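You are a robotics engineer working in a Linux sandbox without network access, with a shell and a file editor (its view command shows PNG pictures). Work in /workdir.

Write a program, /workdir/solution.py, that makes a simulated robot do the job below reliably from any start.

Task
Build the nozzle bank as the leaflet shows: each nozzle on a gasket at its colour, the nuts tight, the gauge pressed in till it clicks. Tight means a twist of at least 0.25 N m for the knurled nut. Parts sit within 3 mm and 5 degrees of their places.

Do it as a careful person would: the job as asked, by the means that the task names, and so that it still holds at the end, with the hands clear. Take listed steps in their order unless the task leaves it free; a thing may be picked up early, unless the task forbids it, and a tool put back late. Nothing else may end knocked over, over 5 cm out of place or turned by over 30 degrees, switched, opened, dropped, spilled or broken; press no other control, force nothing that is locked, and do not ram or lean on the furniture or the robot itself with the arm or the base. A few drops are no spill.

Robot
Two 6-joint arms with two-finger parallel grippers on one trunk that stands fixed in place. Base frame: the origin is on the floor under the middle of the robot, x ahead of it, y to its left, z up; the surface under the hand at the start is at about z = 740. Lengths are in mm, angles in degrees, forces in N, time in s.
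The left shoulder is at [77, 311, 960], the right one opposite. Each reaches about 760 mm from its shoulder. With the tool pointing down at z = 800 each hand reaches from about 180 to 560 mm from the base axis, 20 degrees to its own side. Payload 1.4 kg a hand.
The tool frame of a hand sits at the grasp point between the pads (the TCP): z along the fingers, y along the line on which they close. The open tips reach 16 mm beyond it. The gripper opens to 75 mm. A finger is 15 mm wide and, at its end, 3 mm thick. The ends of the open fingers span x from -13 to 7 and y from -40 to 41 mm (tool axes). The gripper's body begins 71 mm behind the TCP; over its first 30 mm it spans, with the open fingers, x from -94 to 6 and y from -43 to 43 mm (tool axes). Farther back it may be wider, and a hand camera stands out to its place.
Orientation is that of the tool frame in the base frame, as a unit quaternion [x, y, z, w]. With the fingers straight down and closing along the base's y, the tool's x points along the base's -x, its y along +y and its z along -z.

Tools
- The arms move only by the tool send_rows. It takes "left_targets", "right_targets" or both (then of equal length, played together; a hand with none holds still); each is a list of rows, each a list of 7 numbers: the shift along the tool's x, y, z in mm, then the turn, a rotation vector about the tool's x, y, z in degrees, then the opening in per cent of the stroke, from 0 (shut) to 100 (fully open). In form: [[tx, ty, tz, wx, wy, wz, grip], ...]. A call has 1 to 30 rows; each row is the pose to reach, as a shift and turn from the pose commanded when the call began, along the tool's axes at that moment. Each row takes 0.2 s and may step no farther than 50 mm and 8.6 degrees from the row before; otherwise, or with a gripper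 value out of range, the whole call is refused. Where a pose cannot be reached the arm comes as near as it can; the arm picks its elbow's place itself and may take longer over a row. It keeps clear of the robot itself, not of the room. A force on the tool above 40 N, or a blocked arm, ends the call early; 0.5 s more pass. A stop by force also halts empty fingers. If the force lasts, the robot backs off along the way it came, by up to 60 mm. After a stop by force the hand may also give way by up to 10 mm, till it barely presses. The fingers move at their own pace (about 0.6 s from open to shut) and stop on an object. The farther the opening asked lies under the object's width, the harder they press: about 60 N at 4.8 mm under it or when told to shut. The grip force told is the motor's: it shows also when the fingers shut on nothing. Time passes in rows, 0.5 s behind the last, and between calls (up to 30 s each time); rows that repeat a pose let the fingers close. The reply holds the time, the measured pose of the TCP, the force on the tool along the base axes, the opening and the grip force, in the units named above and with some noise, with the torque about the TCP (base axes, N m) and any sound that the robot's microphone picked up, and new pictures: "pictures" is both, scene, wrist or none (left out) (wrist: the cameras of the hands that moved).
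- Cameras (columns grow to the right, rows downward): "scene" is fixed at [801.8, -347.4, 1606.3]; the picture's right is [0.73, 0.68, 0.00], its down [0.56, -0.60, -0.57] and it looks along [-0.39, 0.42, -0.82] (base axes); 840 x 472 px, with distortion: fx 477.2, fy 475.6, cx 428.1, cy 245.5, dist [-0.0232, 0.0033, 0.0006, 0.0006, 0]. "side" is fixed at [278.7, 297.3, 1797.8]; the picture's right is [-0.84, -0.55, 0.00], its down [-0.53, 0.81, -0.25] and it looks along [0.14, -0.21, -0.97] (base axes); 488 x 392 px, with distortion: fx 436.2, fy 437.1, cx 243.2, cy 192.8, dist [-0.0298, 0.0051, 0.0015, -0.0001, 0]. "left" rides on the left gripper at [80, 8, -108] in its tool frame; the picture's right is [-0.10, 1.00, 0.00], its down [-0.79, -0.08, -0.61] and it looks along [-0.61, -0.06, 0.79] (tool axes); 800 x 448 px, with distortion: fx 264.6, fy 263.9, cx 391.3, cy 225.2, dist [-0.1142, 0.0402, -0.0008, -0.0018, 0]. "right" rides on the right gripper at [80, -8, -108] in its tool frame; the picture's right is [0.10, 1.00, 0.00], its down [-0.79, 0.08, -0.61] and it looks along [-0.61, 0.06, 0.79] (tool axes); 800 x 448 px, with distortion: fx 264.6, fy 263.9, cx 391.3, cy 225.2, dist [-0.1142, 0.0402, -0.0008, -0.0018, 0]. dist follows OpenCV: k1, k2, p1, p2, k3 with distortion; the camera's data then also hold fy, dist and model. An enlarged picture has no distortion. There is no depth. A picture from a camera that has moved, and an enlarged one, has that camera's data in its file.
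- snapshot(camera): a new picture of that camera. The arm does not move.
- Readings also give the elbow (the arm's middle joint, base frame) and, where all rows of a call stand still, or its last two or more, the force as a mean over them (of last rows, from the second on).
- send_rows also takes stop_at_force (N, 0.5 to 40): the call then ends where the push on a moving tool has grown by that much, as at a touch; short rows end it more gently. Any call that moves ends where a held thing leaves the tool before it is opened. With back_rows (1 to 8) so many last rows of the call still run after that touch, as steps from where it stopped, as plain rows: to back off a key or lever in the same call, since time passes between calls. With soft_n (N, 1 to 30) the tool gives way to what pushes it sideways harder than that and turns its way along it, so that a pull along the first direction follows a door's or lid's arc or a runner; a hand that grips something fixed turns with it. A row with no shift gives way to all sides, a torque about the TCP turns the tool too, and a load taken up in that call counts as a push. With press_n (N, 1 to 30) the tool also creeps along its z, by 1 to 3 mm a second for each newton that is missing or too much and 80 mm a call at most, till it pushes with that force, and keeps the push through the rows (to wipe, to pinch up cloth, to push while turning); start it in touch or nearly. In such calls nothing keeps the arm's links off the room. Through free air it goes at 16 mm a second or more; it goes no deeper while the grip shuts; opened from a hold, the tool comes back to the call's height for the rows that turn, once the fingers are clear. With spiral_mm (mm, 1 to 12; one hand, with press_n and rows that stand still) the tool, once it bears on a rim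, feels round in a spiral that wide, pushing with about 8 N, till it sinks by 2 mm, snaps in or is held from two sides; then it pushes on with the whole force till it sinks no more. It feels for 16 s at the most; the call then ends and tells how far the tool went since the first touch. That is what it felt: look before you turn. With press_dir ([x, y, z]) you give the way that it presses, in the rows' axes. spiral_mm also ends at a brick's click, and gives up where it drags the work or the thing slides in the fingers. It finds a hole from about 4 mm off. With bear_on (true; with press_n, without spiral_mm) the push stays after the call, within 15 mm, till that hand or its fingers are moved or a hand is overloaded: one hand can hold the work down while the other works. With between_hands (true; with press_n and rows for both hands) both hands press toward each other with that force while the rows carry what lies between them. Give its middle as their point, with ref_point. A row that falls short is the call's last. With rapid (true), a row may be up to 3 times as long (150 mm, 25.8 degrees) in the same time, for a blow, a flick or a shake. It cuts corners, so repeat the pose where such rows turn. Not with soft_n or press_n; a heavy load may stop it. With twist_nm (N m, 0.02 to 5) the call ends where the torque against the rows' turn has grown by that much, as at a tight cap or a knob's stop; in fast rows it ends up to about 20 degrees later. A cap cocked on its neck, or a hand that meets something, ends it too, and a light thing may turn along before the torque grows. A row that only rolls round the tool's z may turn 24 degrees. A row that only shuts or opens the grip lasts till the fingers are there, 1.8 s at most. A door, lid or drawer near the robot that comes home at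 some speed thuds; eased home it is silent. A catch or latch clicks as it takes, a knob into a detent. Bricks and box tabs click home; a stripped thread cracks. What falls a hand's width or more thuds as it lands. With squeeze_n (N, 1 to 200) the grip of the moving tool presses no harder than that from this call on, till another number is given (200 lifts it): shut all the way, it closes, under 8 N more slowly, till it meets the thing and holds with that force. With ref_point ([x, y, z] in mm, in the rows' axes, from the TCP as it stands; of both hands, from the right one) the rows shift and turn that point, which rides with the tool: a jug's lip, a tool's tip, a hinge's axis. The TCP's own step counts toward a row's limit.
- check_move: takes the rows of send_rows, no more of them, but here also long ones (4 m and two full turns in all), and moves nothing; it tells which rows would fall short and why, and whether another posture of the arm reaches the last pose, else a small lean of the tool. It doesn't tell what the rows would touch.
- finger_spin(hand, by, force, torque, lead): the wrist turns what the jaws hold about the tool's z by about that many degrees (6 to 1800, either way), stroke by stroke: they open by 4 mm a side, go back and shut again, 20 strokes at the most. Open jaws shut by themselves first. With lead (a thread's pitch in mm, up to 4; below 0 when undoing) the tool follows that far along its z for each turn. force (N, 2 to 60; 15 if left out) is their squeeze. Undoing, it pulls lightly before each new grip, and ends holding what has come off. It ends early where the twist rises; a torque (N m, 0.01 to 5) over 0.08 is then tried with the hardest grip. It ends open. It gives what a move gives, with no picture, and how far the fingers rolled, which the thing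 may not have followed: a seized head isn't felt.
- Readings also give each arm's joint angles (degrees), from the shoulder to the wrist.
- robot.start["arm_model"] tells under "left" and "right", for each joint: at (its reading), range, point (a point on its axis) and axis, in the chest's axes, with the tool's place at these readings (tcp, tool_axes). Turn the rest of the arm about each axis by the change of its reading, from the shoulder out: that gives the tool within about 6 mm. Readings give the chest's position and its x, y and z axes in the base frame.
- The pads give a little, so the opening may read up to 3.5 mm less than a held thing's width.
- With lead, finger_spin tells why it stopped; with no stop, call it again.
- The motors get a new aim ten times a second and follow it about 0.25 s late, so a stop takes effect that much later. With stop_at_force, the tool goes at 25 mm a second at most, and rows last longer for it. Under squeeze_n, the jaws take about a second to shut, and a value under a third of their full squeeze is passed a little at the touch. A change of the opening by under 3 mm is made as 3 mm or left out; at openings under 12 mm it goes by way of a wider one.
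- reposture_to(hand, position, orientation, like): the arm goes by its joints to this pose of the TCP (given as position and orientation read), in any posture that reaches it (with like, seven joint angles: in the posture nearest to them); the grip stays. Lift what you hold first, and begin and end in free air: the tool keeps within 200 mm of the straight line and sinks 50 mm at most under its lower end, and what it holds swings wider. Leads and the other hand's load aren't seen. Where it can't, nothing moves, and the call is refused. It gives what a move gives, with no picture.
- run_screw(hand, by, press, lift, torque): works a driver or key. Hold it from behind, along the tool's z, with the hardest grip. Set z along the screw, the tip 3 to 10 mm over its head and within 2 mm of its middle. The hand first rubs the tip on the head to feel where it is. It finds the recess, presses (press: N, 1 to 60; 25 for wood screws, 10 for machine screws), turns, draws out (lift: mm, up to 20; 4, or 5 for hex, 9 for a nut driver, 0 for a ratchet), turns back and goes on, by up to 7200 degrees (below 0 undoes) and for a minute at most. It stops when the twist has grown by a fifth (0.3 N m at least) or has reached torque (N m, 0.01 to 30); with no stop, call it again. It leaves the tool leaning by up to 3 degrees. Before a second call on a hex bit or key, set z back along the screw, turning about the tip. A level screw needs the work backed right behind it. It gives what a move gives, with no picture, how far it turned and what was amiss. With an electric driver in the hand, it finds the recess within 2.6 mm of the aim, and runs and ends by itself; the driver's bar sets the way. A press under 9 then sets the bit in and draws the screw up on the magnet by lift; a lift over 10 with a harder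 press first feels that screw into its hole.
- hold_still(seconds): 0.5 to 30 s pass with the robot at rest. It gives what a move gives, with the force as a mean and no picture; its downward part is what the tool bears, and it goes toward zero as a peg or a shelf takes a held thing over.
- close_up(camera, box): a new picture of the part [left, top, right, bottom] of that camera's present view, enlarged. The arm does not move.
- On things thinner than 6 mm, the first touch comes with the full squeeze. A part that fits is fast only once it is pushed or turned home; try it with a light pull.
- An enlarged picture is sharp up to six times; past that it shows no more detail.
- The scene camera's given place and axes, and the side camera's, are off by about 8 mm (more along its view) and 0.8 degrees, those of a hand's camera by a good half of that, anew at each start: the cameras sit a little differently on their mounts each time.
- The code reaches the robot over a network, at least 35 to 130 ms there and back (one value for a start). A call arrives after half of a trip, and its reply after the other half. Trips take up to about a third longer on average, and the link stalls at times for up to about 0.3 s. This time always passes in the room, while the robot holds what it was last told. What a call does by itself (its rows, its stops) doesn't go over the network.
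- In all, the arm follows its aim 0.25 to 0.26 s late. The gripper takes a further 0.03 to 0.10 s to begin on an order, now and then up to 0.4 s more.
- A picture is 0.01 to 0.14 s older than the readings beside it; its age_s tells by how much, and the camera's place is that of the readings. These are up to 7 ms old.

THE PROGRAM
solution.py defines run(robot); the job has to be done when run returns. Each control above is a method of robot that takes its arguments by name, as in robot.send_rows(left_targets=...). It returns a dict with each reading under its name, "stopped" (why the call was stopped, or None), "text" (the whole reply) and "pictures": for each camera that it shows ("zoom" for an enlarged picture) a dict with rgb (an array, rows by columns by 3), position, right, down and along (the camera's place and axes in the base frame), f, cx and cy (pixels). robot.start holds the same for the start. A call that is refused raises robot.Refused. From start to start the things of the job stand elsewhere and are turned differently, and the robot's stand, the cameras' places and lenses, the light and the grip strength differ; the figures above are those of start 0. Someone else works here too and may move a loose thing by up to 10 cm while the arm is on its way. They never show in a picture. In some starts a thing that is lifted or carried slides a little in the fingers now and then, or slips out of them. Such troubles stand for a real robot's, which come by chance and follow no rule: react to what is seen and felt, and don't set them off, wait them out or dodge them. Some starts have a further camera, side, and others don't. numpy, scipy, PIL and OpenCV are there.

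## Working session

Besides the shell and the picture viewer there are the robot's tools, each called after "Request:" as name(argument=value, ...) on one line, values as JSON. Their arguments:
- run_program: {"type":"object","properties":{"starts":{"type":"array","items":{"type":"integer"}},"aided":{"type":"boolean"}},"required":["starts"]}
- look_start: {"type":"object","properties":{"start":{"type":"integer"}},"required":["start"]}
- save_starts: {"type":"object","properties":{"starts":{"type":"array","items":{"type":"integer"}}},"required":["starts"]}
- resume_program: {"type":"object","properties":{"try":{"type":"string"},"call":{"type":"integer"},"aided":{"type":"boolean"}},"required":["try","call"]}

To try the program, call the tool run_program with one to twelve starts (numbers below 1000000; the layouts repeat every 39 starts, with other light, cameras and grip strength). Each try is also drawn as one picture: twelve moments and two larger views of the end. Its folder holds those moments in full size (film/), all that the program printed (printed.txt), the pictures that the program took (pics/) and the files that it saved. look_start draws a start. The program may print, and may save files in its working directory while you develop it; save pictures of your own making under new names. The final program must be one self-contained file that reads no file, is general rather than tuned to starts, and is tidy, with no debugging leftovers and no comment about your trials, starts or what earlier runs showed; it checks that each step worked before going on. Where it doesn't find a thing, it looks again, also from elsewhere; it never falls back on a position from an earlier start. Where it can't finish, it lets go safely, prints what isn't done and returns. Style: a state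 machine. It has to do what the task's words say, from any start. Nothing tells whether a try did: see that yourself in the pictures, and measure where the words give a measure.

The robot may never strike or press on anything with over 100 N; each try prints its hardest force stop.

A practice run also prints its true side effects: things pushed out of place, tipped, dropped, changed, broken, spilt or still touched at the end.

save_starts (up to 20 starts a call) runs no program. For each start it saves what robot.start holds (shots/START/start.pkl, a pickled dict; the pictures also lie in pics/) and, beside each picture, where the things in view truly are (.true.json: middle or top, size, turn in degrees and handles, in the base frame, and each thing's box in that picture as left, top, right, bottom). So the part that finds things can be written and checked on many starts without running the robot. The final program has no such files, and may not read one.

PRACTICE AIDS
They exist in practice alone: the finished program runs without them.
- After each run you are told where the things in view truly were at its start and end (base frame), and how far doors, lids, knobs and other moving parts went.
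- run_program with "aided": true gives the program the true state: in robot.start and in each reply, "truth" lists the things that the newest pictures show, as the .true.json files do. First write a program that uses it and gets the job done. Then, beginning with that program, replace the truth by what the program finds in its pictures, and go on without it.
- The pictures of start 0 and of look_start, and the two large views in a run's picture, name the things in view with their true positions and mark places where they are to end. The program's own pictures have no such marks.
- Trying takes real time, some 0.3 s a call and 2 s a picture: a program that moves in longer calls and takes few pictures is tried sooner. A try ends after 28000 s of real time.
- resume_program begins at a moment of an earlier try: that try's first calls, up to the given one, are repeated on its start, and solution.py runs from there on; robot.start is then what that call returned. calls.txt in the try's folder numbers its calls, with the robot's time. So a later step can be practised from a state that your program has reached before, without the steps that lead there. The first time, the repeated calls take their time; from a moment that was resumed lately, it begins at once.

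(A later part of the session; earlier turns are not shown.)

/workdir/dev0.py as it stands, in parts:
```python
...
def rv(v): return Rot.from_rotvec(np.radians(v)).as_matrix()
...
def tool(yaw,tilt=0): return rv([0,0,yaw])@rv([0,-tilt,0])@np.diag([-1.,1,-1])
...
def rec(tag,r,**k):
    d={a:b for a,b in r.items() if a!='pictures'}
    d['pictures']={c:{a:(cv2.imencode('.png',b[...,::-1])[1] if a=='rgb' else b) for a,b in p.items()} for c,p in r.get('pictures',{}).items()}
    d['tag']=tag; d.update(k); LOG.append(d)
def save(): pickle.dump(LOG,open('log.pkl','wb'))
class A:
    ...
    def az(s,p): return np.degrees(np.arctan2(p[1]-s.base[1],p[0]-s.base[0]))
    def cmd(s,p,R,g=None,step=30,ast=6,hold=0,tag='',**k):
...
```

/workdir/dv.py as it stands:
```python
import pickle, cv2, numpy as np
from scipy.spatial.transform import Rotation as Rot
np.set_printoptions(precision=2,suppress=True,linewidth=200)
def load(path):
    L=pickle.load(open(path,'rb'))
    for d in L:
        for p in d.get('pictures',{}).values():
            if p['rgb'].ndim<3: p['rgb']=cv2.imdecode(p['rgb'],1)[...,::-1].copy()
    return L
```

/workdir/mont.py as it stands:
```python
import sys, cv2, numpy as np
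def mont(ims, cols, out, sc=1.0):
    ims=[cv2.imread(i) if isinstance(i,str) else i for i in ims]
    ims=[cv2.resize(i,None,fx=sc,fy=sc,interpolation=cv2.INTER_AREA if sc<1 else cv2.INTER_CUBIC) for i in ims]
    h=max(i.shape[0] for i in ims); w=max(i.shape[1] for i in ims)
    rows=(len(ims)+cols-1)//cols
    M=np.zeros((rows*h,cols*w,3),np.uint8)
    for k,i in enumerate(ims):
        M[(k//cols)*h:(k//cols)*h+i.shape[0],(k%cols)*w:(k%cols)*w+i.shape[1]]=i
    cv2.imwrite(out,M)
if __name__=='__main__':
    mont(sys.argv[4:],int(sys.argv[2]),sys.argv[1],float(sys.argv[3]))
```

View /workdir/v/a.png

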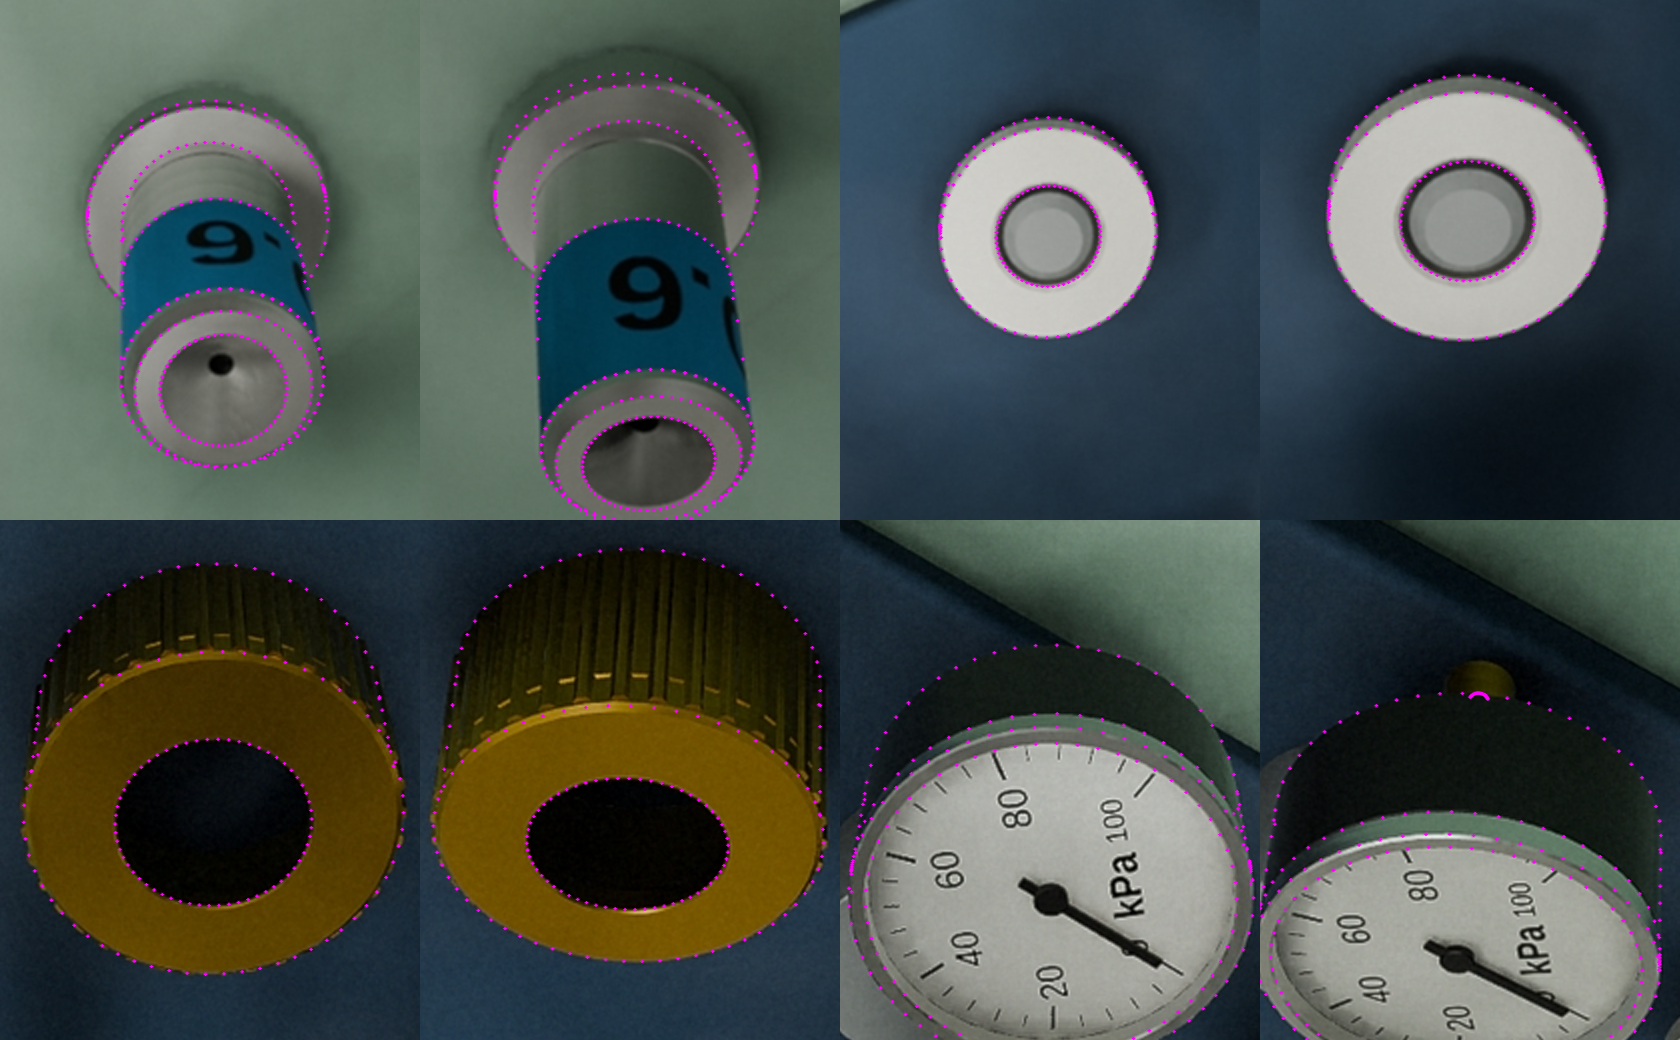

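```bash
cd /workdir; ls; ls src runs; cat src/a_base.py; cat kin.py; cat dev0.py
```

```text
col0.py
dev0.py
dv.py
fitdev.py
geo0.py
geo1.py
geo2.py
kin.py
mont.py
pics
runs
shots
solution.py
src
start0
t_board.py
t_fing.py
t_fr.py
t_kin.py
v
runs:
003_start5
004_start5
005_start21
006_start21

src:
a_base.py
"""Builds the nozzle bank: gaskets, nozzles, nuts and gauge on the manifold block.

Lengths are in mm, angles in degrees, forces in N and torques in N m.
"""
from functools import cached_property

import cv2
import numpy as np
from scipy.optimize import least_squares
from scipy.spatial.transform import Rotation

X, Y, Z = np.eye(3)
TABLE_Z, BOARD_Z = 740.0, 748.0


def turn(vector):
    """Rotation matrix (or a stack of them) of a rotation vector in degrees."""
    return Rotation.from_rotvec(np.radians(vector)).as_matrix()


def turn_vector(matrix):
    return np.degrees(Rotation.from_matrix(matrix).as_rotvec())


def norm(v):
    return np.linalg.norm(v, axis=-1)


def unit(v):
    v = np.asarray(v, float)
    return v / (norm(v)[..., None] + 1e-12)


def angle(a, b):
    return float(np.degrees(np.arccos(np.clip(unit(a) @ unit(b), -1, 1))))


def wrap(degrees):
    return (degrees + 180) % 360 - 180


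def azimuth(v):
    return float(np.degrees(np.arctan2(v[1], v[0])))


def heading(degrees):
    return turn(Z * degrees)[:, 0]


def swing(a, b):
    """The shortest rotation that takes direction a to direction b."""
    axis = np.cross(a, b)
    return turn(unit(axis if norm(axis) > 1e-9 else np.cross(a, X + 0.3 * Y)) * angle(a, b))


class Pose:
    """A rigid placement: axes R and origin p."""

    def __init__(self, p=(0, 0, 0), R=None):
        self.p = np.array(p, float)
        self.R = np.eye(3) if R is None else np.array(R, float)

    def __matmul__(self, other):
        return Pose(self(other.p), self.R @ other.R)

    def __call__(self, points):
        return np.asarray(points, float) @ self.R.T + self.p

    def inverse(self):
        return Pose(-self.R.T @ self.p, self.R.T)

    def shifted(self, shift):
        return Pose(self.p + shift, self.R)

    def moved(self, step):
        """Shifted by step[:3] and turned about its own origin by step[3:], in base axes."""
        return Pose(self.p + step[:3], turn(step[3:]) @ self.R)

    def minus(self, other):
        """The step that takes the other pose to this one."""
        return np.r_[self.p - other.p, turn_vector(self.R @ other.R.T)]

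    def toward(self, other, share):
        return self.moved(share * other.minus(self))

    @property
    def axis(self):
        return self.R[:, 2]

    @property
    def yaw(self):
        return azimuth(self.R[:, 0])

    @property
    def tilt(self):
        return angle(self.axis, Z)


def level(x, y, z, yaw=0.0):
    return Pose([x, y, z], turn(Z * yaw))


def tool_axes(yaw, tilt=0.0):
    """Fingers down with the hand camera facing along yaw; tilt leans the fingertips that way."""
    return turn(Z * yaw) @ turn(-Y * tilt) @ np.diag([-1.0, 1.0, -1.0])

import numpy as np, pickle
from scipy.spatial.transform import Rotation as Rot
def rv(v): return Rot.from_rotvec(np.radians(v)).as_matrix()
class Kin:
    def __init__(s,m,chest):
        k=[0,1,3,4,5,6]
        s.q0=np.array(m['at'])[k]; s.rng=np.array(m['range'])[k]
        s.pt=np.array(m['point'])[k]+chest; s.ax=np.array(m['axis'])[k]; s.ax/=np.linalg.norm(s.ax,axis=1)[:,None]
        s.p0=np.array(m['tcp'])+chest; s.R0=Rot.from_matrix(np.array(m['tool_axes']).T).as_matrix()
    def fk(s,q,jac=False):
        R=np.eye(3);t=np.zeros(3);A=[];P=[]
        for i in range(6):
            A.append(R@s.ax[i]);P.append(R@s.pt[i]+t)
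            r=rv(s.ax[i]*(q[i]-s.q0[i]))
            t=R@(s.pt[i]-r@s.pt[i])+t;R=R@r
        p=R@s.p0+t
        if not jac: return p,R@s.R0
        J=np.array([np.r_[np.cross(a,p-c),a] for a,c in zip(A,P)]).T
        return p,R@s.R0,J,P
    def ik(s,p,R,q):
        q=np.array(q,float)
        W=np.r_[1,1,1,200,200,200]
        for it in range(60):
            pp,RR,J,_=s.fk(q,True)
            e=np.r_[p-pp,Rot.from_matrix(R@RR.T).as_rotvec()]*W
            if np.linalg.norm(e)<0.05: break
            J=J*W[:,None]
            d=np.degrees(np.linalg.solve(J.T@J+100*np.eye(6),J.T@e))
            d*=min(1,20/np.abs(d).max())
            q=np.clip(q+d,s.rng[:,0],s.rng[:,1])
        return q,np.linalg.norm(e)
def tool(yaw,tilt=0):
    return rv([0,0,yaw])@rv([0,-tilt,0])@np.diag([-1.,1,-1])
if __name__=='__main__':
    st=pickle.load(open('shots/0/start.pkl','rb'))
    K=Kin(st['arm_model']['left'],np.array(st['chest position']))
    np.set_printoptions(precision=1,suppress=True,linewidth=200)
    p,R,J,P=K.fk([0,0,90,90,90,0],True); print(p,R,np.array(P))
    p,R,J,P=K.fk([0,0,90,0,90,0],True); print(p,R,np.array(P))
    print(tool(0,30))
    for z in (760,800,830,870,920):
      for tilt in (0,10,20,30,45,60,90):
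        out=[]
        for yaw in ((0,45,90,110) if tilt==0 else (0,)):
            ok=[]
            q=[0,20,90,70-tilt,90,yaw]
            for r in list(range(350,800,5)):
                q,e=K.ik(np.array([60+r,300,z]),tool(yaw,tilt),q)
                if e<0.5: ok.append(r); qq=q
            q=[0,20,90,70-tilt,90,yaw]
            for r in list(range(350,50,-5)):
                q,e=K.ik(np.array([60+r,300,z]),tool(yaw,tilt),q)
                if e<0.5: ok.append(r)
            out.append((yaw,min(ok),max(ok)) if ok else None)
        print(z,tilt,out,qq)
import numpy as np, pickle, cv2, time
from scipy.spatial.transform import Rotation as Rot
np.set_printoptions(precision=1,suppress=True,linewidth=200)
def rv(v): return Rot.from_rotvec(np.radians(v)).as_matrix()
def lg(R): return np.degrees(Rot.from_matrix(R).as_rotvec())
def tool(yaw,tilt=0): return rv([0,0,yaw])@rv([0,-tilt,0])@np.diag([-1.,1,-1])
LOG=[]
def rec(tag,r,**k):
    d={a:b for a,b in r.items() if a!='pictures'}
    d['pictures']={c:{a:(cv2.imencode('.png',b[...,::-1])[1] if a=='rgb' else b) for a,b in p.items()} for c,p in r.get('pictures',{}).items()}
    d['tag']=tag; d.update(k); LOG.append(d)
def save(): pickle.dump(LOG,open('log.pkl','wb'))
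class A:
    def __init__(s,robot,h):
        s.r=robot;s.h=h;s.upd(robot.start);s.cp,s.cR=s.p.copy(),s.R.copy();s.g=100
        s.base=np.array([60,300 if h=='left' else -300,0])
    def upd(s,r):
        h=s.h;s.p=np.array(r[h+'_position']);s.R=Rot.from_quat(r[h+'_orientation']).as_matrix();s.q=np.array(r[h+'_joint angles']);s.F=np.array(r[h+'_force']);s.M=np.array(r[h+'_moment']);s.w=r[h+'_grip_width']
    def az(s,p): return np.degrees(np.arctan2(p[1]-s.base[1],p[0]-s.base[0]))
    def cmd(s,p,R,g=None,step=30,ast=6,hold=0,tag='',**k):
        if g is not None: s.g=g
        d=s.cR.T@(np.array(p)-s.cp);w=lg(s.cR.T@R)
        n=int(max(1,np.ceil(np.linalg.norm(d)/step),np.ceil(np.linalg.norm(w)/ast)))
        if n+hold>30:
            s.cmd(s.cp+s.cR@d/2,s.cR@rv(w/2),g,step,ast,**k)
            return s.cmd(p,R,g,step,ast,hold,tag,**k)
        rows=[[*(d*f),*(w*f),s.g] for f in list(np.arange(1,n+1)/n)+[1]*hold]
        r=s.r.send_rows(**{s.h+'_targets':[[float(x) for x in y] for y in rows]},**k)
        s.cp,s.cR=np.array(p,float),R;s.upd(r)
        rec(tag,r,hand=s.h,cp=s.cp,cR=s.cR)
        print(tag,s.h,'t',r['time_s'],'cmd',s.cp,'err',s.p-s.cp,'rot',lg(s.R@s.cR.T),'F',s.F,'M',np.round(s.M*100),'w',s.w,'q',s.q,r['stopped'])
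        return r
```

```bash
cd /workdir; cat fitdev.py; cat t_board.py; cat t_kin.py
```

```text
from dv import *
from scipy.optimize import least_squares
def rv(v): return Rot.from_rotvec(np.radians(v)).as_matrix()
def lg(R): return np.degrees(Rot.from_matrix(R).as_rotvec())
class View:
    def __init__(s,p):
        s.rgb=p['rgb']; s.R=Rot.from_matrix(np.array([p['right'],p['down'],p['along']]).T).as_matrix(); s.c=np.array(p['position'],float)
        s.f=np.array([p['f'],p.get('fy',p['f'])]); s.pp=np.array([p['cx'],p['cy']]); s.d=p.get('dist')
        s.lab=cv2.GaussianBlur(cv2.cvtColor(s.rgb.astype(np.float32)/255,cv2.COLOR_RGB2Lab),(0,0),0.7)
    def pix(s,C):
        z=np.maximum(C[:,2:],1); x=C[:,:2]/z
        if s.d is not None:
            k1,k2,p1,p2,_=s.d; a,b=x[:,0],x[:,1]; r2=a*a+b*b; k=1+k1*r2+k2*r2*r2
            x=np.c_[a*k+2*p1*a*b+p2*(r2+2*a*a),b*k+p1*(r2+2*b*b)+2*p2*a*b]
        return x*s.f+s.pp
    def proj(s,P,R=None,c=None):
        if R is None: R,c=s.R,s.c
        return s.pix((np.atleast_2d(P)-c)@R)
def circ(x,y,z,r,n=48,a0=0,a1=360):
    a=np.radians(np.linspace(a0,a1,n,endpoint=False)); return np.c_[x+r*np.cos(a),y+r*np.sin(a),z+0*a],np.c_[-np.sin(a),np.cos(a),0*a]
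def seg(a,b,n=10):
    a,b=np.array(a,float),np.array(b,float); t=(np.arange(n)+.5)/n; t=.05+.9*t
    return a+t[:,None]*(b-a),np.tile((b-a)/np.linalg.norm(b-a),(n,1))
def hidden(P,eye,cyls,boxes,eps=0.25):
    D=eye-P; H=np.zeros(len(P),bool); Dz=np.where(abs(D[:,2])<1e-6,1e-6,D[:,2])
    for x,y,r,z0,z1 in cyls:
        ta,tb=(z0+eps-P[:,2])/Dz,(z1-eps-P[:,2])/Dz; t0,t1=np.clip(np.minimum(ta,tb),0,1),np.clip(np.maximum(ta,tb),0,1)
        o=P[:,:2]-[x,y]; t=np.clip(-(o*D[:,:2]).sum(1)/((D[:,:2]**2).sum(1)+1e-9),t0,t1)
        H|=(t1>t0)&(np.linalg.norm(o+t[:,None]*D[:,:2],axis=1)<r-eps)
    for lo,hi in boxes:
        DD=np.where(abs(D)<1e-6,1e-6,D); a,b=(np.array(lo)+eps-P)/DD,(np.array(hi)-eps-P)/DD
        H|=np.maximum(np.minimum(a,b).max(1),0)<np.minimum(np.maximum(a,b).min(1),1)
    return H
def side(x,y,r,z0,z1,eye,n=4):
    d=eye[:2]-[x,y]; a=np.arctan2(d[1],d[0]); b=np.arccos(min(1,r/np.linalg.norm(d)))
    return [seg([x+r*np.cos(a+k*b),y+r*np.sin(a+k*b),z0],[x+r*np.cos(a+k*b),y+r*np.sin(a+k*b),z1],n) for k in (-1,1)]
def match(v,uv,nrm,w):
    s=np.arange(-w-1,w+1.01,0.5); tan=nrm[:,::-1]*[1,-1]; prof=0
    for o in (-1,0,1):
        M=(uv[:,None]+s[None,:,None]*nrm[:,None]+o*tan[:,None]).astype(np.float32)
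        prof=prof+cv2.remap(v.lab,M[...,0],M[...,1],cv2.INTER_LINEAR,borderMode=cv2.BORDER_REPLICATE)/3
    g=np.linalg.norm(prof[:,2:]-prof[:,:-2],axis=2); s=s[1:-1]
    pk=(g[:,1:-1]>=g[:,:-2])&(g[:,1:-1]>g[:,2:])
    sc=np.where(pk,np.sqrt(g[:,1:-1])*np.exp(-.5*(s[1:-1]/(.6*w))**2),0); k=sc.argmax(1)+1; i=np.arange(len(uv))
    a,b,c=g[i,k-1],g[i,k],g[i,k+1]
    off=s[k]+.5*np.clip(.5*(a-c)/np.minimum(a-2*b+c,-1e-6),-.5,.5)
    return off,np.where(sc.max(1)>0,b,0)
def bundle(views,model,par,free,poses,ws=(8,5,3,2,2),show=None,verbose=True):
    """views: list of (View, pose index). poses: list of [R,c] camera in model frame"""
    for w in ws:
        obs=[]
        for v,k in views:
            R,c=poses[k]; P,T,cy,bx=model(par,c)
            uv=v.proj(P,R,c); t=v.proj(P+.01*T,R,c)-uv; t/=np.linalg.norm(t,axis=1)[:,None]+1e-12; n=t[:,::-1]*[1,-1]
            h,W=v.rgb.shape[:2]; C=(P-c)@R
            ok=~hidden(P,c,cy,bx)&(uv[:,0]>3)&(uv[:,0]<W-4)&(uv[:,1]>3)&(uv[:,1]<h-4)&(C[:,2]>.4*np.linalg.norm(C,axis=1))
            off,g=match(v,uv,n,w); ok&=g>1.5
            obs.append((v,k,ok,(uv+off[:,None]*n)[ok],n[ok],np.minimum(1,g[ok]/6)))
        def res(x):
            p=dict(par); p.update({k:par[k]+x[i] for i,k in enumerate(free)}); out=[x[:len(free)]*.02]
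            for v,k,ok,m,n,wt in obs:
                d=x[len(free)+6*k:][:6]; R,c=rv(d[:3])@poses[k][0],poses[k][1]+d[3:]
                P=model(p,c)[0][ok]; out.append(((v.proj(P,R,c)-m)*n).sum(1)*wt)
            return np.concatenate(out+[x[len(free):]*.003])
        r=least_squares(res,np.zeros(len(free)+6*len(poses)),loss='cauchy',f_scale=w/6,max_nfev=12,diff_step=None); x=r.x
        for i,k in enumerate(free): par[k]+=x[i]
        for k in range(len(poses)):
            d=x[len(free)+6*k:][:6]; poses[k]=[rv(d[:3])@poses[k][0],poses[k][1]+d[3:]]
        if verbose: print(w,np.median(abs(r.fun)).round(3),len(r.fun))
    return par,poses
def draw(v,model,par,pose,sc=2):
    R,c=pose; P,T,cy,bx=model(par,c); uv=v.proj(P,R,c); C=(P-c)@R; ok=~hidden(P,c,cy,bx)&(C[:,2]>.3*np.linalg.norm(C,axis=1))
    im=cv2.resize(v.rgb[...,::-1],None,fx=sc,fy=sc,interpolation=cv2.INTER_CUBIC)
    for u in uv[ok]:
        if abs(u).max()<5000: cv2.circle(im,tuple(np.round(((u+.5)*sc-.5)*8).astype(int)),9,(255,0,255),-1,cv2.LINE_AA,3)
    return im
def pnp(v,P,uv,R,c):
    def res(d): return np.r_[(v.proj(np.array(P,float),rv(d[:3])@R,c+d[3:])-uv).ravel(),d*.02]
    d=least_squares(res,np.zeros(6)).x; return [rv(d[:3])@R,c+d[3:]]
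from fitdev import *
from mont import mont
import sys
# dev: camera pose from board, gaskets, block, nuts with truth
def scene_model(T):
    E=[];cy=[];bx=[]
    b=[t for t in T if 'board' in t['name']][0]; Rb=rv([0,0,b['yaw']+90]); o=np.array([*b['centre'][:2],0])
    for t in T:
        x,y,z=t['centre']
        if 'gasket' in t['name']: E+=[circ(x,y,761,14.5,24)]
        if 'nut' in t['name'] and t['tilt']<1: E+=[circ(x,y,t['foot_top_z'][1],10.5,16)]
        if 'block' in t['name']:
            R=rv([0,0,t['yaw']]); p=np.array([x,y,748])-R@[9,0,0]
            for i in range(4):
                X=-82.1+70*i; q=[[X-20,-29.6,36],[X+20,-29.6,36],[X+20,-18.7,36],[X-20,-18.7,36]]
                for e in [seg(q[k],q[k-1],8 if k%2 else 4) for k in range(4)]+[circ(X,4.4,60,3.9,12)]: E.append((e[0]@R.T+p,e[1]@R.T))
                c=R@[X,4.4,0]+p; cy+=[(c[0],c[1],16,748,798),(c[0],c[1],6.5,748,808)]
            bx.append((p-[32,162,0],p+[32,162,36]))
    def model(par,eye):
        EE=list(E); e=Rb.T@(eye-o)
        for ax,h,l in ((0,150,360),(1,360,150)):
            for s in (-1,1):
                z=740.4 if s*e[ax]>h else 747.6; a=np.zeros(3);a[ax]=s*(h-.3);a[2]=z;d=np.zeros(3);d[1-ax]=l
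                P,Tn=seg(a-d,a+d,int(l/3)); EE.append((P@Rb.T+o,Tn@Rb.T))
        return np.vstack([e[0] for e in EE]),np.vstack([e[1] for e in EE]),cy,bx
    return model
def coarse(v,model):
    P,T,cy,bx=model({},v.c); ok=~hidden(P,v.c,cy,bx); P,T=P[ok],T[ok]
    uv=v.proj(P); t=v.proj(P+.01*T)-uv; k=(np.round(np.arctan2(t[:,0],-t[:,1])/np.pi*8)%8).astype(int)
    C=(P-v.c)@v.R; ok=(C[:,2]>.45*np.linalg.norm(C,axis=1))&(uv[:,0]>0)&(uv[:,0]<800)&(uv[:,1]>0)&(uv[:,1]<448); P,k=P[ok],k[ok]
    gx,gy=cv2.Sobel(v.lab,-1,1,0)/8,cv2.Sobel(v.lab,-1,0,1)/8
    G=np.array([np.linalg.norm(gx*np.cos(a)+gy*np.sin(a),axis=2) for a in np.arange(8)*np.pi/8]); G=np.minimum(G/4,1)*(G>=.9*G.max(0))
    rng=np.random.default_rng(0); best=np.zeros((1,6)); sig=np.r_[2.5,2.5,2.5,6,6,6]
    for bl,f in ((7,1),(4,.45),(2.5,.25),(1.5,.12),(1,.06)):
        M=np.array([cv2.GaussianBlur(cv2.dilate(g.astype(np.float32),np.ones((int(bl)|1,)*2)),(0,0),bl/2) for g in G])
        c=best[rng.integers(len(best),size=1500)]+rng.normal(size=(1500,6))*sig*f
        C=np.einsum('knj,kji->kni',P[None]-(v.c+c[:,None,3:]),rv(c[:,:3])@v.R); uv=v.pix(C.reshape(-1,3)).reshape(len(c),-1,2).round().astype(int)
        sc=M[k[None],np.clip(uv[...,1],0,447),np.clip(uv[...,0],0,799)].mean(1); best=c[np.argsort(-sc)[:12]]
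    return [rv(best[0,:3])@v.R,v.c+best[0,3:]],sc.max()
if __name__=='__main__':
  L=load(sys.argv[1]+'/log.pkl'); m=scene_model(L[0]['truth']); out=[];ims=[]
  for d in L:
    if d['tag']!='cal': continue
    v=View(d['pictures'][d['hand']]); pose,sc=coarse(v,m)
    _,(pose,)=bundle([(v,0)],m,{},[],[pose],ws=(4,3,2,2),verbose=False)
    q=np.array(d[d['hand']+'_joint angles'])
    print(d['hand'][0],'%.2f'%sc,'q',q[[0,1,3,4,5,6]].round(0),'drot',lg(pose[0]@v.R.T).round(1),'dc',(pose[1]-v.c).round(1))
    out.append(({k:x for k,x in d.items() if k!='pictures'},v.R,v.c,pose)); ims.append(draw(v,m,{},pose,1))
  pickle.dump((out,{k:x for k,x in L[0].items() if k!='pictures'}),open(sys.argv[1]+'/cal.pkl','wb')); mont(ims[::8],2,'v/a.png')
from fitdev import *
from kin import Kin
import sys
out,st=pickle.load(open(sys.argv[1]+'/cal.pkl','rb'))
for h in ('left','right'):
    K=Kin(st['arm_model'][h],np.array(st['chest position'])); D=[o for o in out if o[0]['hand']==h]
    Q=[];Ms=[];prev=None
    for d,R,c,pose in D:
        q=np.array(d[h+'_joint angles'])[[0,1,3,4,5,6]]; p=np.array(d[h+'_position']); Rt=Rot.from_quat(d[h+'_orientation']).as_matrix()
        Ms.append((Rt.T@R,Rt.T@(c-p))); Q.append(q)
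        pp,RR=K.fk(q)
    Rm=Rot.from_matrix([m[0] for m in Ms]).mean().as_matrix(); tm=np.mean([m[1] for m in Ms],0); print(tm,np.std([m[1] for m in Ms],0),Rm.T.round(4).tolist(), 'fk err',pp-p)
    Q2=[K.ik(c-R@Rm.T@tm,R@Rm.T,q)[0] for q,(d,R,c,pose) in zip(Q,D)]; print('dq',np.std(np.array(Q)-Q2,0),np.mean(np.array(Q)-Q2,0)); Q=Q2
    S=[np.sign(K.ik(d['cp'],d['cR'],q)[0]-q) for q,(d,R,c,pose) in zip(Q,D)]
    S2=np.sign(np.diff(np.r_[[Q[0]],Q],axis=0))
    def grav(q):
        p,R,J,P=K.fk(q,True); ms=[(1.3,(P[1]+P[2])/2,2),(1.0,(P[2]+P[3])/2,3),(.45,P[4],4),(.35,P[5],5),(.7,p+R@[-44,0,-100],6)]
        t=np.zeros(6)
        for m,x,n in ms:
            for j in range(n): t[j]+=np.cross(x-P[j],[0,0,-9.8*m])@J[3:,j]/1000
        return t
    G=[grav(q) for q in Q]
    for name,use in (('offs+mount',[1,1,0,0,0]),('+sag',[1,1,1,0,0]),('+dir',[1,1,1,1,0]),('+base',[1,1,1,1,1])):
        def res(x):
            r=[]
            for q,g,s,(d,R,c,pose) in zip(Q,G,S2,D):
                p,Rt=K.fk(q+x[:6]+use[2]*x[12:18]*g+use[3]*x[18:24]*s); Rb=rv(use[4]*x[24:27]); p=Rb@(p-K.pt[0])+K.pt[0]+use[4]*x[27:30];Rt=Rb@Rt
                r.append(np.r_[lg(pose[0]@(Rt@rv(x[6:9])@Rm).T)*4,pose[1]-p-Rt@(tm+x[9:12])])
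            return np.r_[np.ravel(r),x*.1]
        r=least_squares(res,np.zeros(30),loss='soft_l1'); e=r.fun[:-30].reshape(-1,6); x=r.x
        print(h,name,'rms rot',(e[:,:3].std(0)/4).round(2),'pos',e[:,3:].std(0)); print('    off',x[:6],'mount',x[6:12],'sag',x[12:18],'dir',x[18:24],'base',x[24:])
```

View /workdir/start0/pics/000_scene.png

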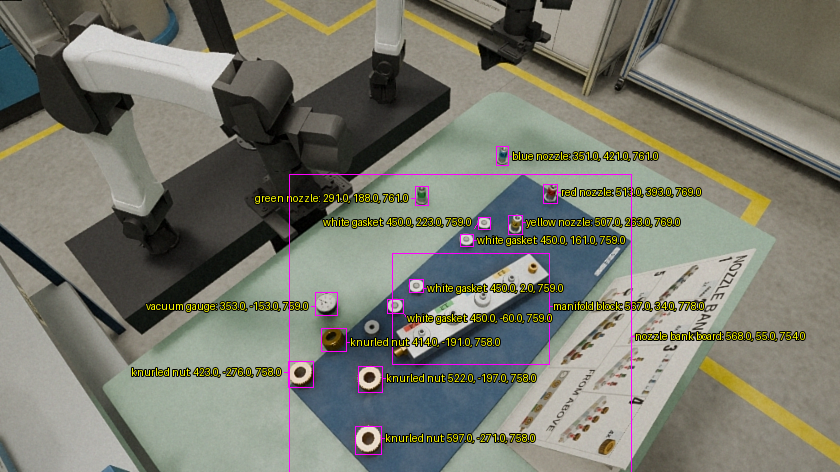

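```bash
cd /workdir; cat shots/0/pics/000_scene.true.json | head -c 3000; echo; cat solution.py | tail -50; python3 - <<'E'
import json,glob
for s in range(29):
    T=json.load(open(glob.glob(f'shots/{s}/pics/*scene.true.json')[0]))
    T=T if isinstance(T,list) else T.get('things',T)
    b=[t for t in T if 'block' in t['name']][0]; d=[t for t in T if 'board' in t['name']][0]
    print(s,b['centre'],b['yaw'],d['centre'])
E
```

```text
{"time_s": 0.0, "things": [{"name": "manifold block", "centre": [567.0, 34.0, 778.0], "size": [347.0, 64.0, 60.0], "yaw": -104.0, "tilt": 0, "foot_top_z": [748.0, 808.0], "box": [392, 253, 549, 364]}, {"name": "white gasket", "centre": [450.0, 223.0, 759.0], "size": [29.0, 29.0, 4.0], "yaw": -90.0, "tilt": 0, "foot_top_z": [757.0, 761.0], "box": [478, 217, 490, 229]}, {"name": "yellow nozzle", "centre": [507.0, 263.0, 769.0], "size": [29.0, 29.0, 42.0], "yaw": 171.0, "tilt": 0, "foot_top_z": [748.0, 790.0], "box": [508, 215, 522, 234]}, {"name": "white gasket", "centre": [450.0, 161.0, 759.0], "size": [29.0, 29.0, 4.0], "yaw": -90.0, "tilt": 0, "foot_top_z": [757.0, 761.0], "box": [460, 234, 473, 246]}, {"name": "blue nozzle", "centre": [351.0, 421.0, 761.0], "size": [29.0, 29.0, 42.0], "yaw": 52.0, "tilt": 0, "foot_top_z": [740.0, 782.0], "box": [496, 146, 508, 165]}, {"name": "white gasket", "centre": [450.0, 2.0, 759.0], "size": [29.0, 29.0, 4.0], "yaw": -90.0, "tilt": 0, "foot_top_z": [757.0, 761.0], "box": [409, 279, 423, 292]}, {"name": "green nozzle", "centre": [291.0, 188.0, 761.0], "size": [29.0, 29.0, 42.0], "yaw": 130.0, "tilt": 0, "foot_top_z": [740.0, 782.0], "box": [415, 186, 428, 205]}, {"name": "white gasket", "centre": [450.0, -60.0, 759.0], "size": [29.0, 29.0, 4.0], "yaw": -90.0, "tilt": 0, "foot_top_z": [757.0, 761.0],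 "box": [387, 299, 403, 313]}, {"name": "red nozzle", "centre": [513.0, 393.0, 769.0], "size": [29.0, 29.0, 42.0], "yaw": 28.0, "tilt": 0, "foot_top_z": [748.0, 790.0], "box": [543, 184, 557, 203]}, {"name": "knurled nut", "centre": [414.0, -191.0, 758.0], "size": [41.0, 41.0, 21.0], "yaw": 2.0, "tilt": 23, "foot_top_z": [740.0, 775.0], "box": [321, 328, 346, 351]}, {"name": "knurled nut", "centre": [423.0, -276.0, 758.0], "size": [41.0, 41.0, 21.0], "yaw": 81.0, "tilt": 0, "foot_top_z": [748.0, 769.0], "box": [288, 361, 313, 387]}, {"name": "knurled nut", "centre": [522.0, -197.0, 758.0], "size": [41.0, 41.0, 21.0], "yaw": -90.0, "tilt": 0, "foot_top_z": [748.0, 769.0], "box": [358, 366, 382, 392]}, {"name": "knurled nut", "centre": [597.0, -271.0, 758.0], "size": [41.0, 41.0, 21.0], "yaw": 143.0, "tilt": 0, "foot_top_z": [748.0, 769.0], "box": [355, 426, 381, 454]}, {"name": "vacuum gauge", "centre": [353.0, -153.0, 759.0], "size": [41.0, 41.0, 38.0], "yaw": -28.0, "tilt": 0, "foot_top_z": [740.0, 778.0], "box": [315, 292, 337, 315]}, {"name": "nozzle bank board", "centre": [568.0, 55.0, 754.0], "size": [720.0, 300.0, 28.0], "yaw": -90.0, "tilt": 0, "foot_top_z": [740.0, 768.0], "box": [289, 174, 631, 495]}]}
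            e=np.r_[p-pp,Rot.from_matrix(R@RR.T).as_rotvec()]*W
            if np.linalg.norm(e)<0.05: break
            J=J*W[:,None]
            d=np.degrees(np.linalg.solve(J.T@J+100*np.eye(6),J.T@e))
            d*=min(1,20/np.abs(d).max())
            q=np.clip(q+d,s.rng[:,0],s.rng[:,1])
        return q,np.linalg.norm(e)
def tool(yaw,tilt=0):
    return rv([0,0,yaw])@rv([0,-tilt,0])@np.diag([-1.,1,-1])
BAND=np.array([.3,.9,.7,.7,.55,.55])
def settle(a,K,p,R,n=6,tag='s'):
    qt=K.ik(p,R,a.q[[0,1,3,4,5,6]])[0]; up=BAND.copy();dn=-BAND.copy(); out=[]
    for it in range(n):
        q=K.ik(a.p,a.R,qt)[0]; e=qt-q
        act=abs(e)>np.array([.04,.05,.05,.1,.1,.2])
        qc=np.where(act,qt+np.where(e>0,up,dn),q+(up+dn)/2)
        pc,Rc=K.fk(qc); a.cmd(pc,Rc,tag=tag,hold=1); q2=K.ik(a.p,a.R,qt)[0]
        lag=qc-q2; moved=(q2-q)*np.sign(e)>.03
        for j in range(6):
            if act[j]:
                B=up if e[j]>0 else dn
                B[j]=lag[j] if moved[j] else B[j]+np.sign(e[j])*.12+e[j]*.5
        print('   #',it,'err',np.round(a.p-p,2).tolist(),'qe',np.round(qt-q2,2).tolist(),'lag',np.round(lag,2).tolist())
def zoom(robot,cam,u,v,half,tag):
    r=robot.close_up(camera=cam,box=[int(u-half*1.78),int(v-half),int(u+half*1.78),int(v+half)]);rec(tag,r)
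def run(robot):
    try:
        rec('start',robot.start)
        L,R=A(robot,'left'),A(robot,'right')
        KL,KR=[Kin(robot.start['arm_model'][h],np.array(robot.start['chest position'])) for h in ('left','right')]
        print(robot.check_move(left_targets=[[0,0,10,0,0,0,100]])['text'])
        print(robot.check_move(left_targets=[[-500,0,10,0,0,0,100]])['text'])
        for a,sg in ((L,1),(R,-1)):
            a.cmd([250,sg*330,880],tool(0,-25))
            for g in (100,70,40,10):
                a.cmd(a.cp,a.cR,g=g,hold=4,pictures='wrist',tag='fing'); zoom(robot,a.h,391,250,100,'fingz')
            a.cmd([250,sg*330,900],tool(0),g=100)
        R.cmd([300,-40,880],tool(0),g=40);L.cmd([300,120,900],tool(-90,35))
        L.cmd([310,75,905],tool(-90,45),pictures='both',tag='other');zoom(robot,'left',391,225,100,'otherz')
        L.cmd([330,110,940],tool(-90,45),pictures='wrist',tag='other')
        R.cmd([300,-40,880],tool(80),g=40);L.cmd([310,90,905],tool(-90,45),pictures='wrist',tag='other');zoom(robot,'left',391,225,100,'otherz')
        L.cmd([300,330,920],tool(0));R.cmd([300,-330,920],tool(0))
        p=np.array([300,60,830.]);Rt=tool(L.az(p))
        L.cmd(p+[0,0,40],Rt)
        for d in ([0,0,0],[2,0,0],[0,-1.5,0],[0,0,-3],[-1,1,0],[0,0,-10],[0,0,10]):
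            p=p+d;print('# target',d);settle(L,KL,p,Rt,n=5)
        q=Rot.from_matrix(tool(0)).as_quat()
        r=robot.reposture_to(hand='left',position=[300,300,900],orientation=[float(x) for x in q]);print(r['text']);L.upd(r);L.cp=np.array([300,300,900.]);L.cR=tool(0)
        L.cmd(L.cp,L.cR,hold=3);L.cmd(L.cp+[0,0,30],L.cR,hold=3);L.cmd(L.cp+[0,0,-30],L.cR,hold=3)
    finally: save()
0 [567.0, 34.0, 778.0] -104.0 [568.0, 55.0, 754.0]
1 [534.0, 116.0, 778.0] -88.0 [518.0, -45.0, 754.0]
2 [613.0, -89.0, 778.0] 84.0 [568.0, 5.0, 754.0]
3 [568.0, -30.0, 778.0] 90.0 [518.0, 55.0, 754.0]
4 [661.0, 78.0, 778.0] -84.0 [618.0, 55.0, 754.0]
5 [546.0, 11.0, 778.0] -90.0 [571.0, 20.0, 754.0]
6 [577.0, 280.0, 778.0] 74.0 [518.0, 105.0, 754.0]
7 [544.0, -21.0, 778.0] -90.0 [569.0, -13.0, 754.0]
8 [601.0, 157.0, 778.0] 87.0 [568.0, 55.0, 754.0]
9 [593.0, 46.0, 778.0] -90.0 [618.0, 55.0, 754.0]
10 [572.0, 49.0, 778.0] 87.0 [522.0, 70.0, 754.0]Traceback (most recent call last):
  File "<stdin>", line 5, in <module>
IndexError: list index out of range
```

```bash
cd /workdir; cat dev0.py > solution.py; cat >> solution.py <<'E'

def run(robot):
    try:
        rec('start',robot.start)
        L,R=A(robot,'left'),A(robot,'right')
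        b=[t for t in robot.start['truth'] if 'block' in t['name']][0]
        Rb=rv([0,0,b['yaw']]); o=np.array([*b['centre'][:2],748])-Rb@[9,0,0]
        p=o+Rb@[-82.1,4.4,0]
        T=tool(L.az(p),22)
        L.cmd([p[0]-40,p[1],900],T,pictures='wrist',tag='a')
        L.cmd([p[0],p[1],830],T,pictures='wrist',tag='b')
        L.cmd([p[0],p[1],800],T,hold=2,pictures='wrist',tag='c')
        L.cmd(L.cp,T,g=0,hold=4,pictures='both',tag='grip')
        for k in range(4):
            L.cmd(L.cp+[0,0,15],T,hold=3,tag='lift')
        L.cmd(L.cp,T,hold=3,pictures='both',tag='lifted')
        L.cmd(L.cp+[0,0,-55],T,hold=3,tag='down')
        L.cmd(L.cp+[-90,0,0],T,hold=3,pictures='both',tag='drag')
        L.cmd(L.p,L.R,hold=2,tag='relax')
        L.cmd(L.cp,L.cR,g=100,hold=3,tag='open')
        L.cmd(L.cp+[0,0,100],T,pictures='both',tag='up')
    finally: save()
E
```

```text
(no output)
```

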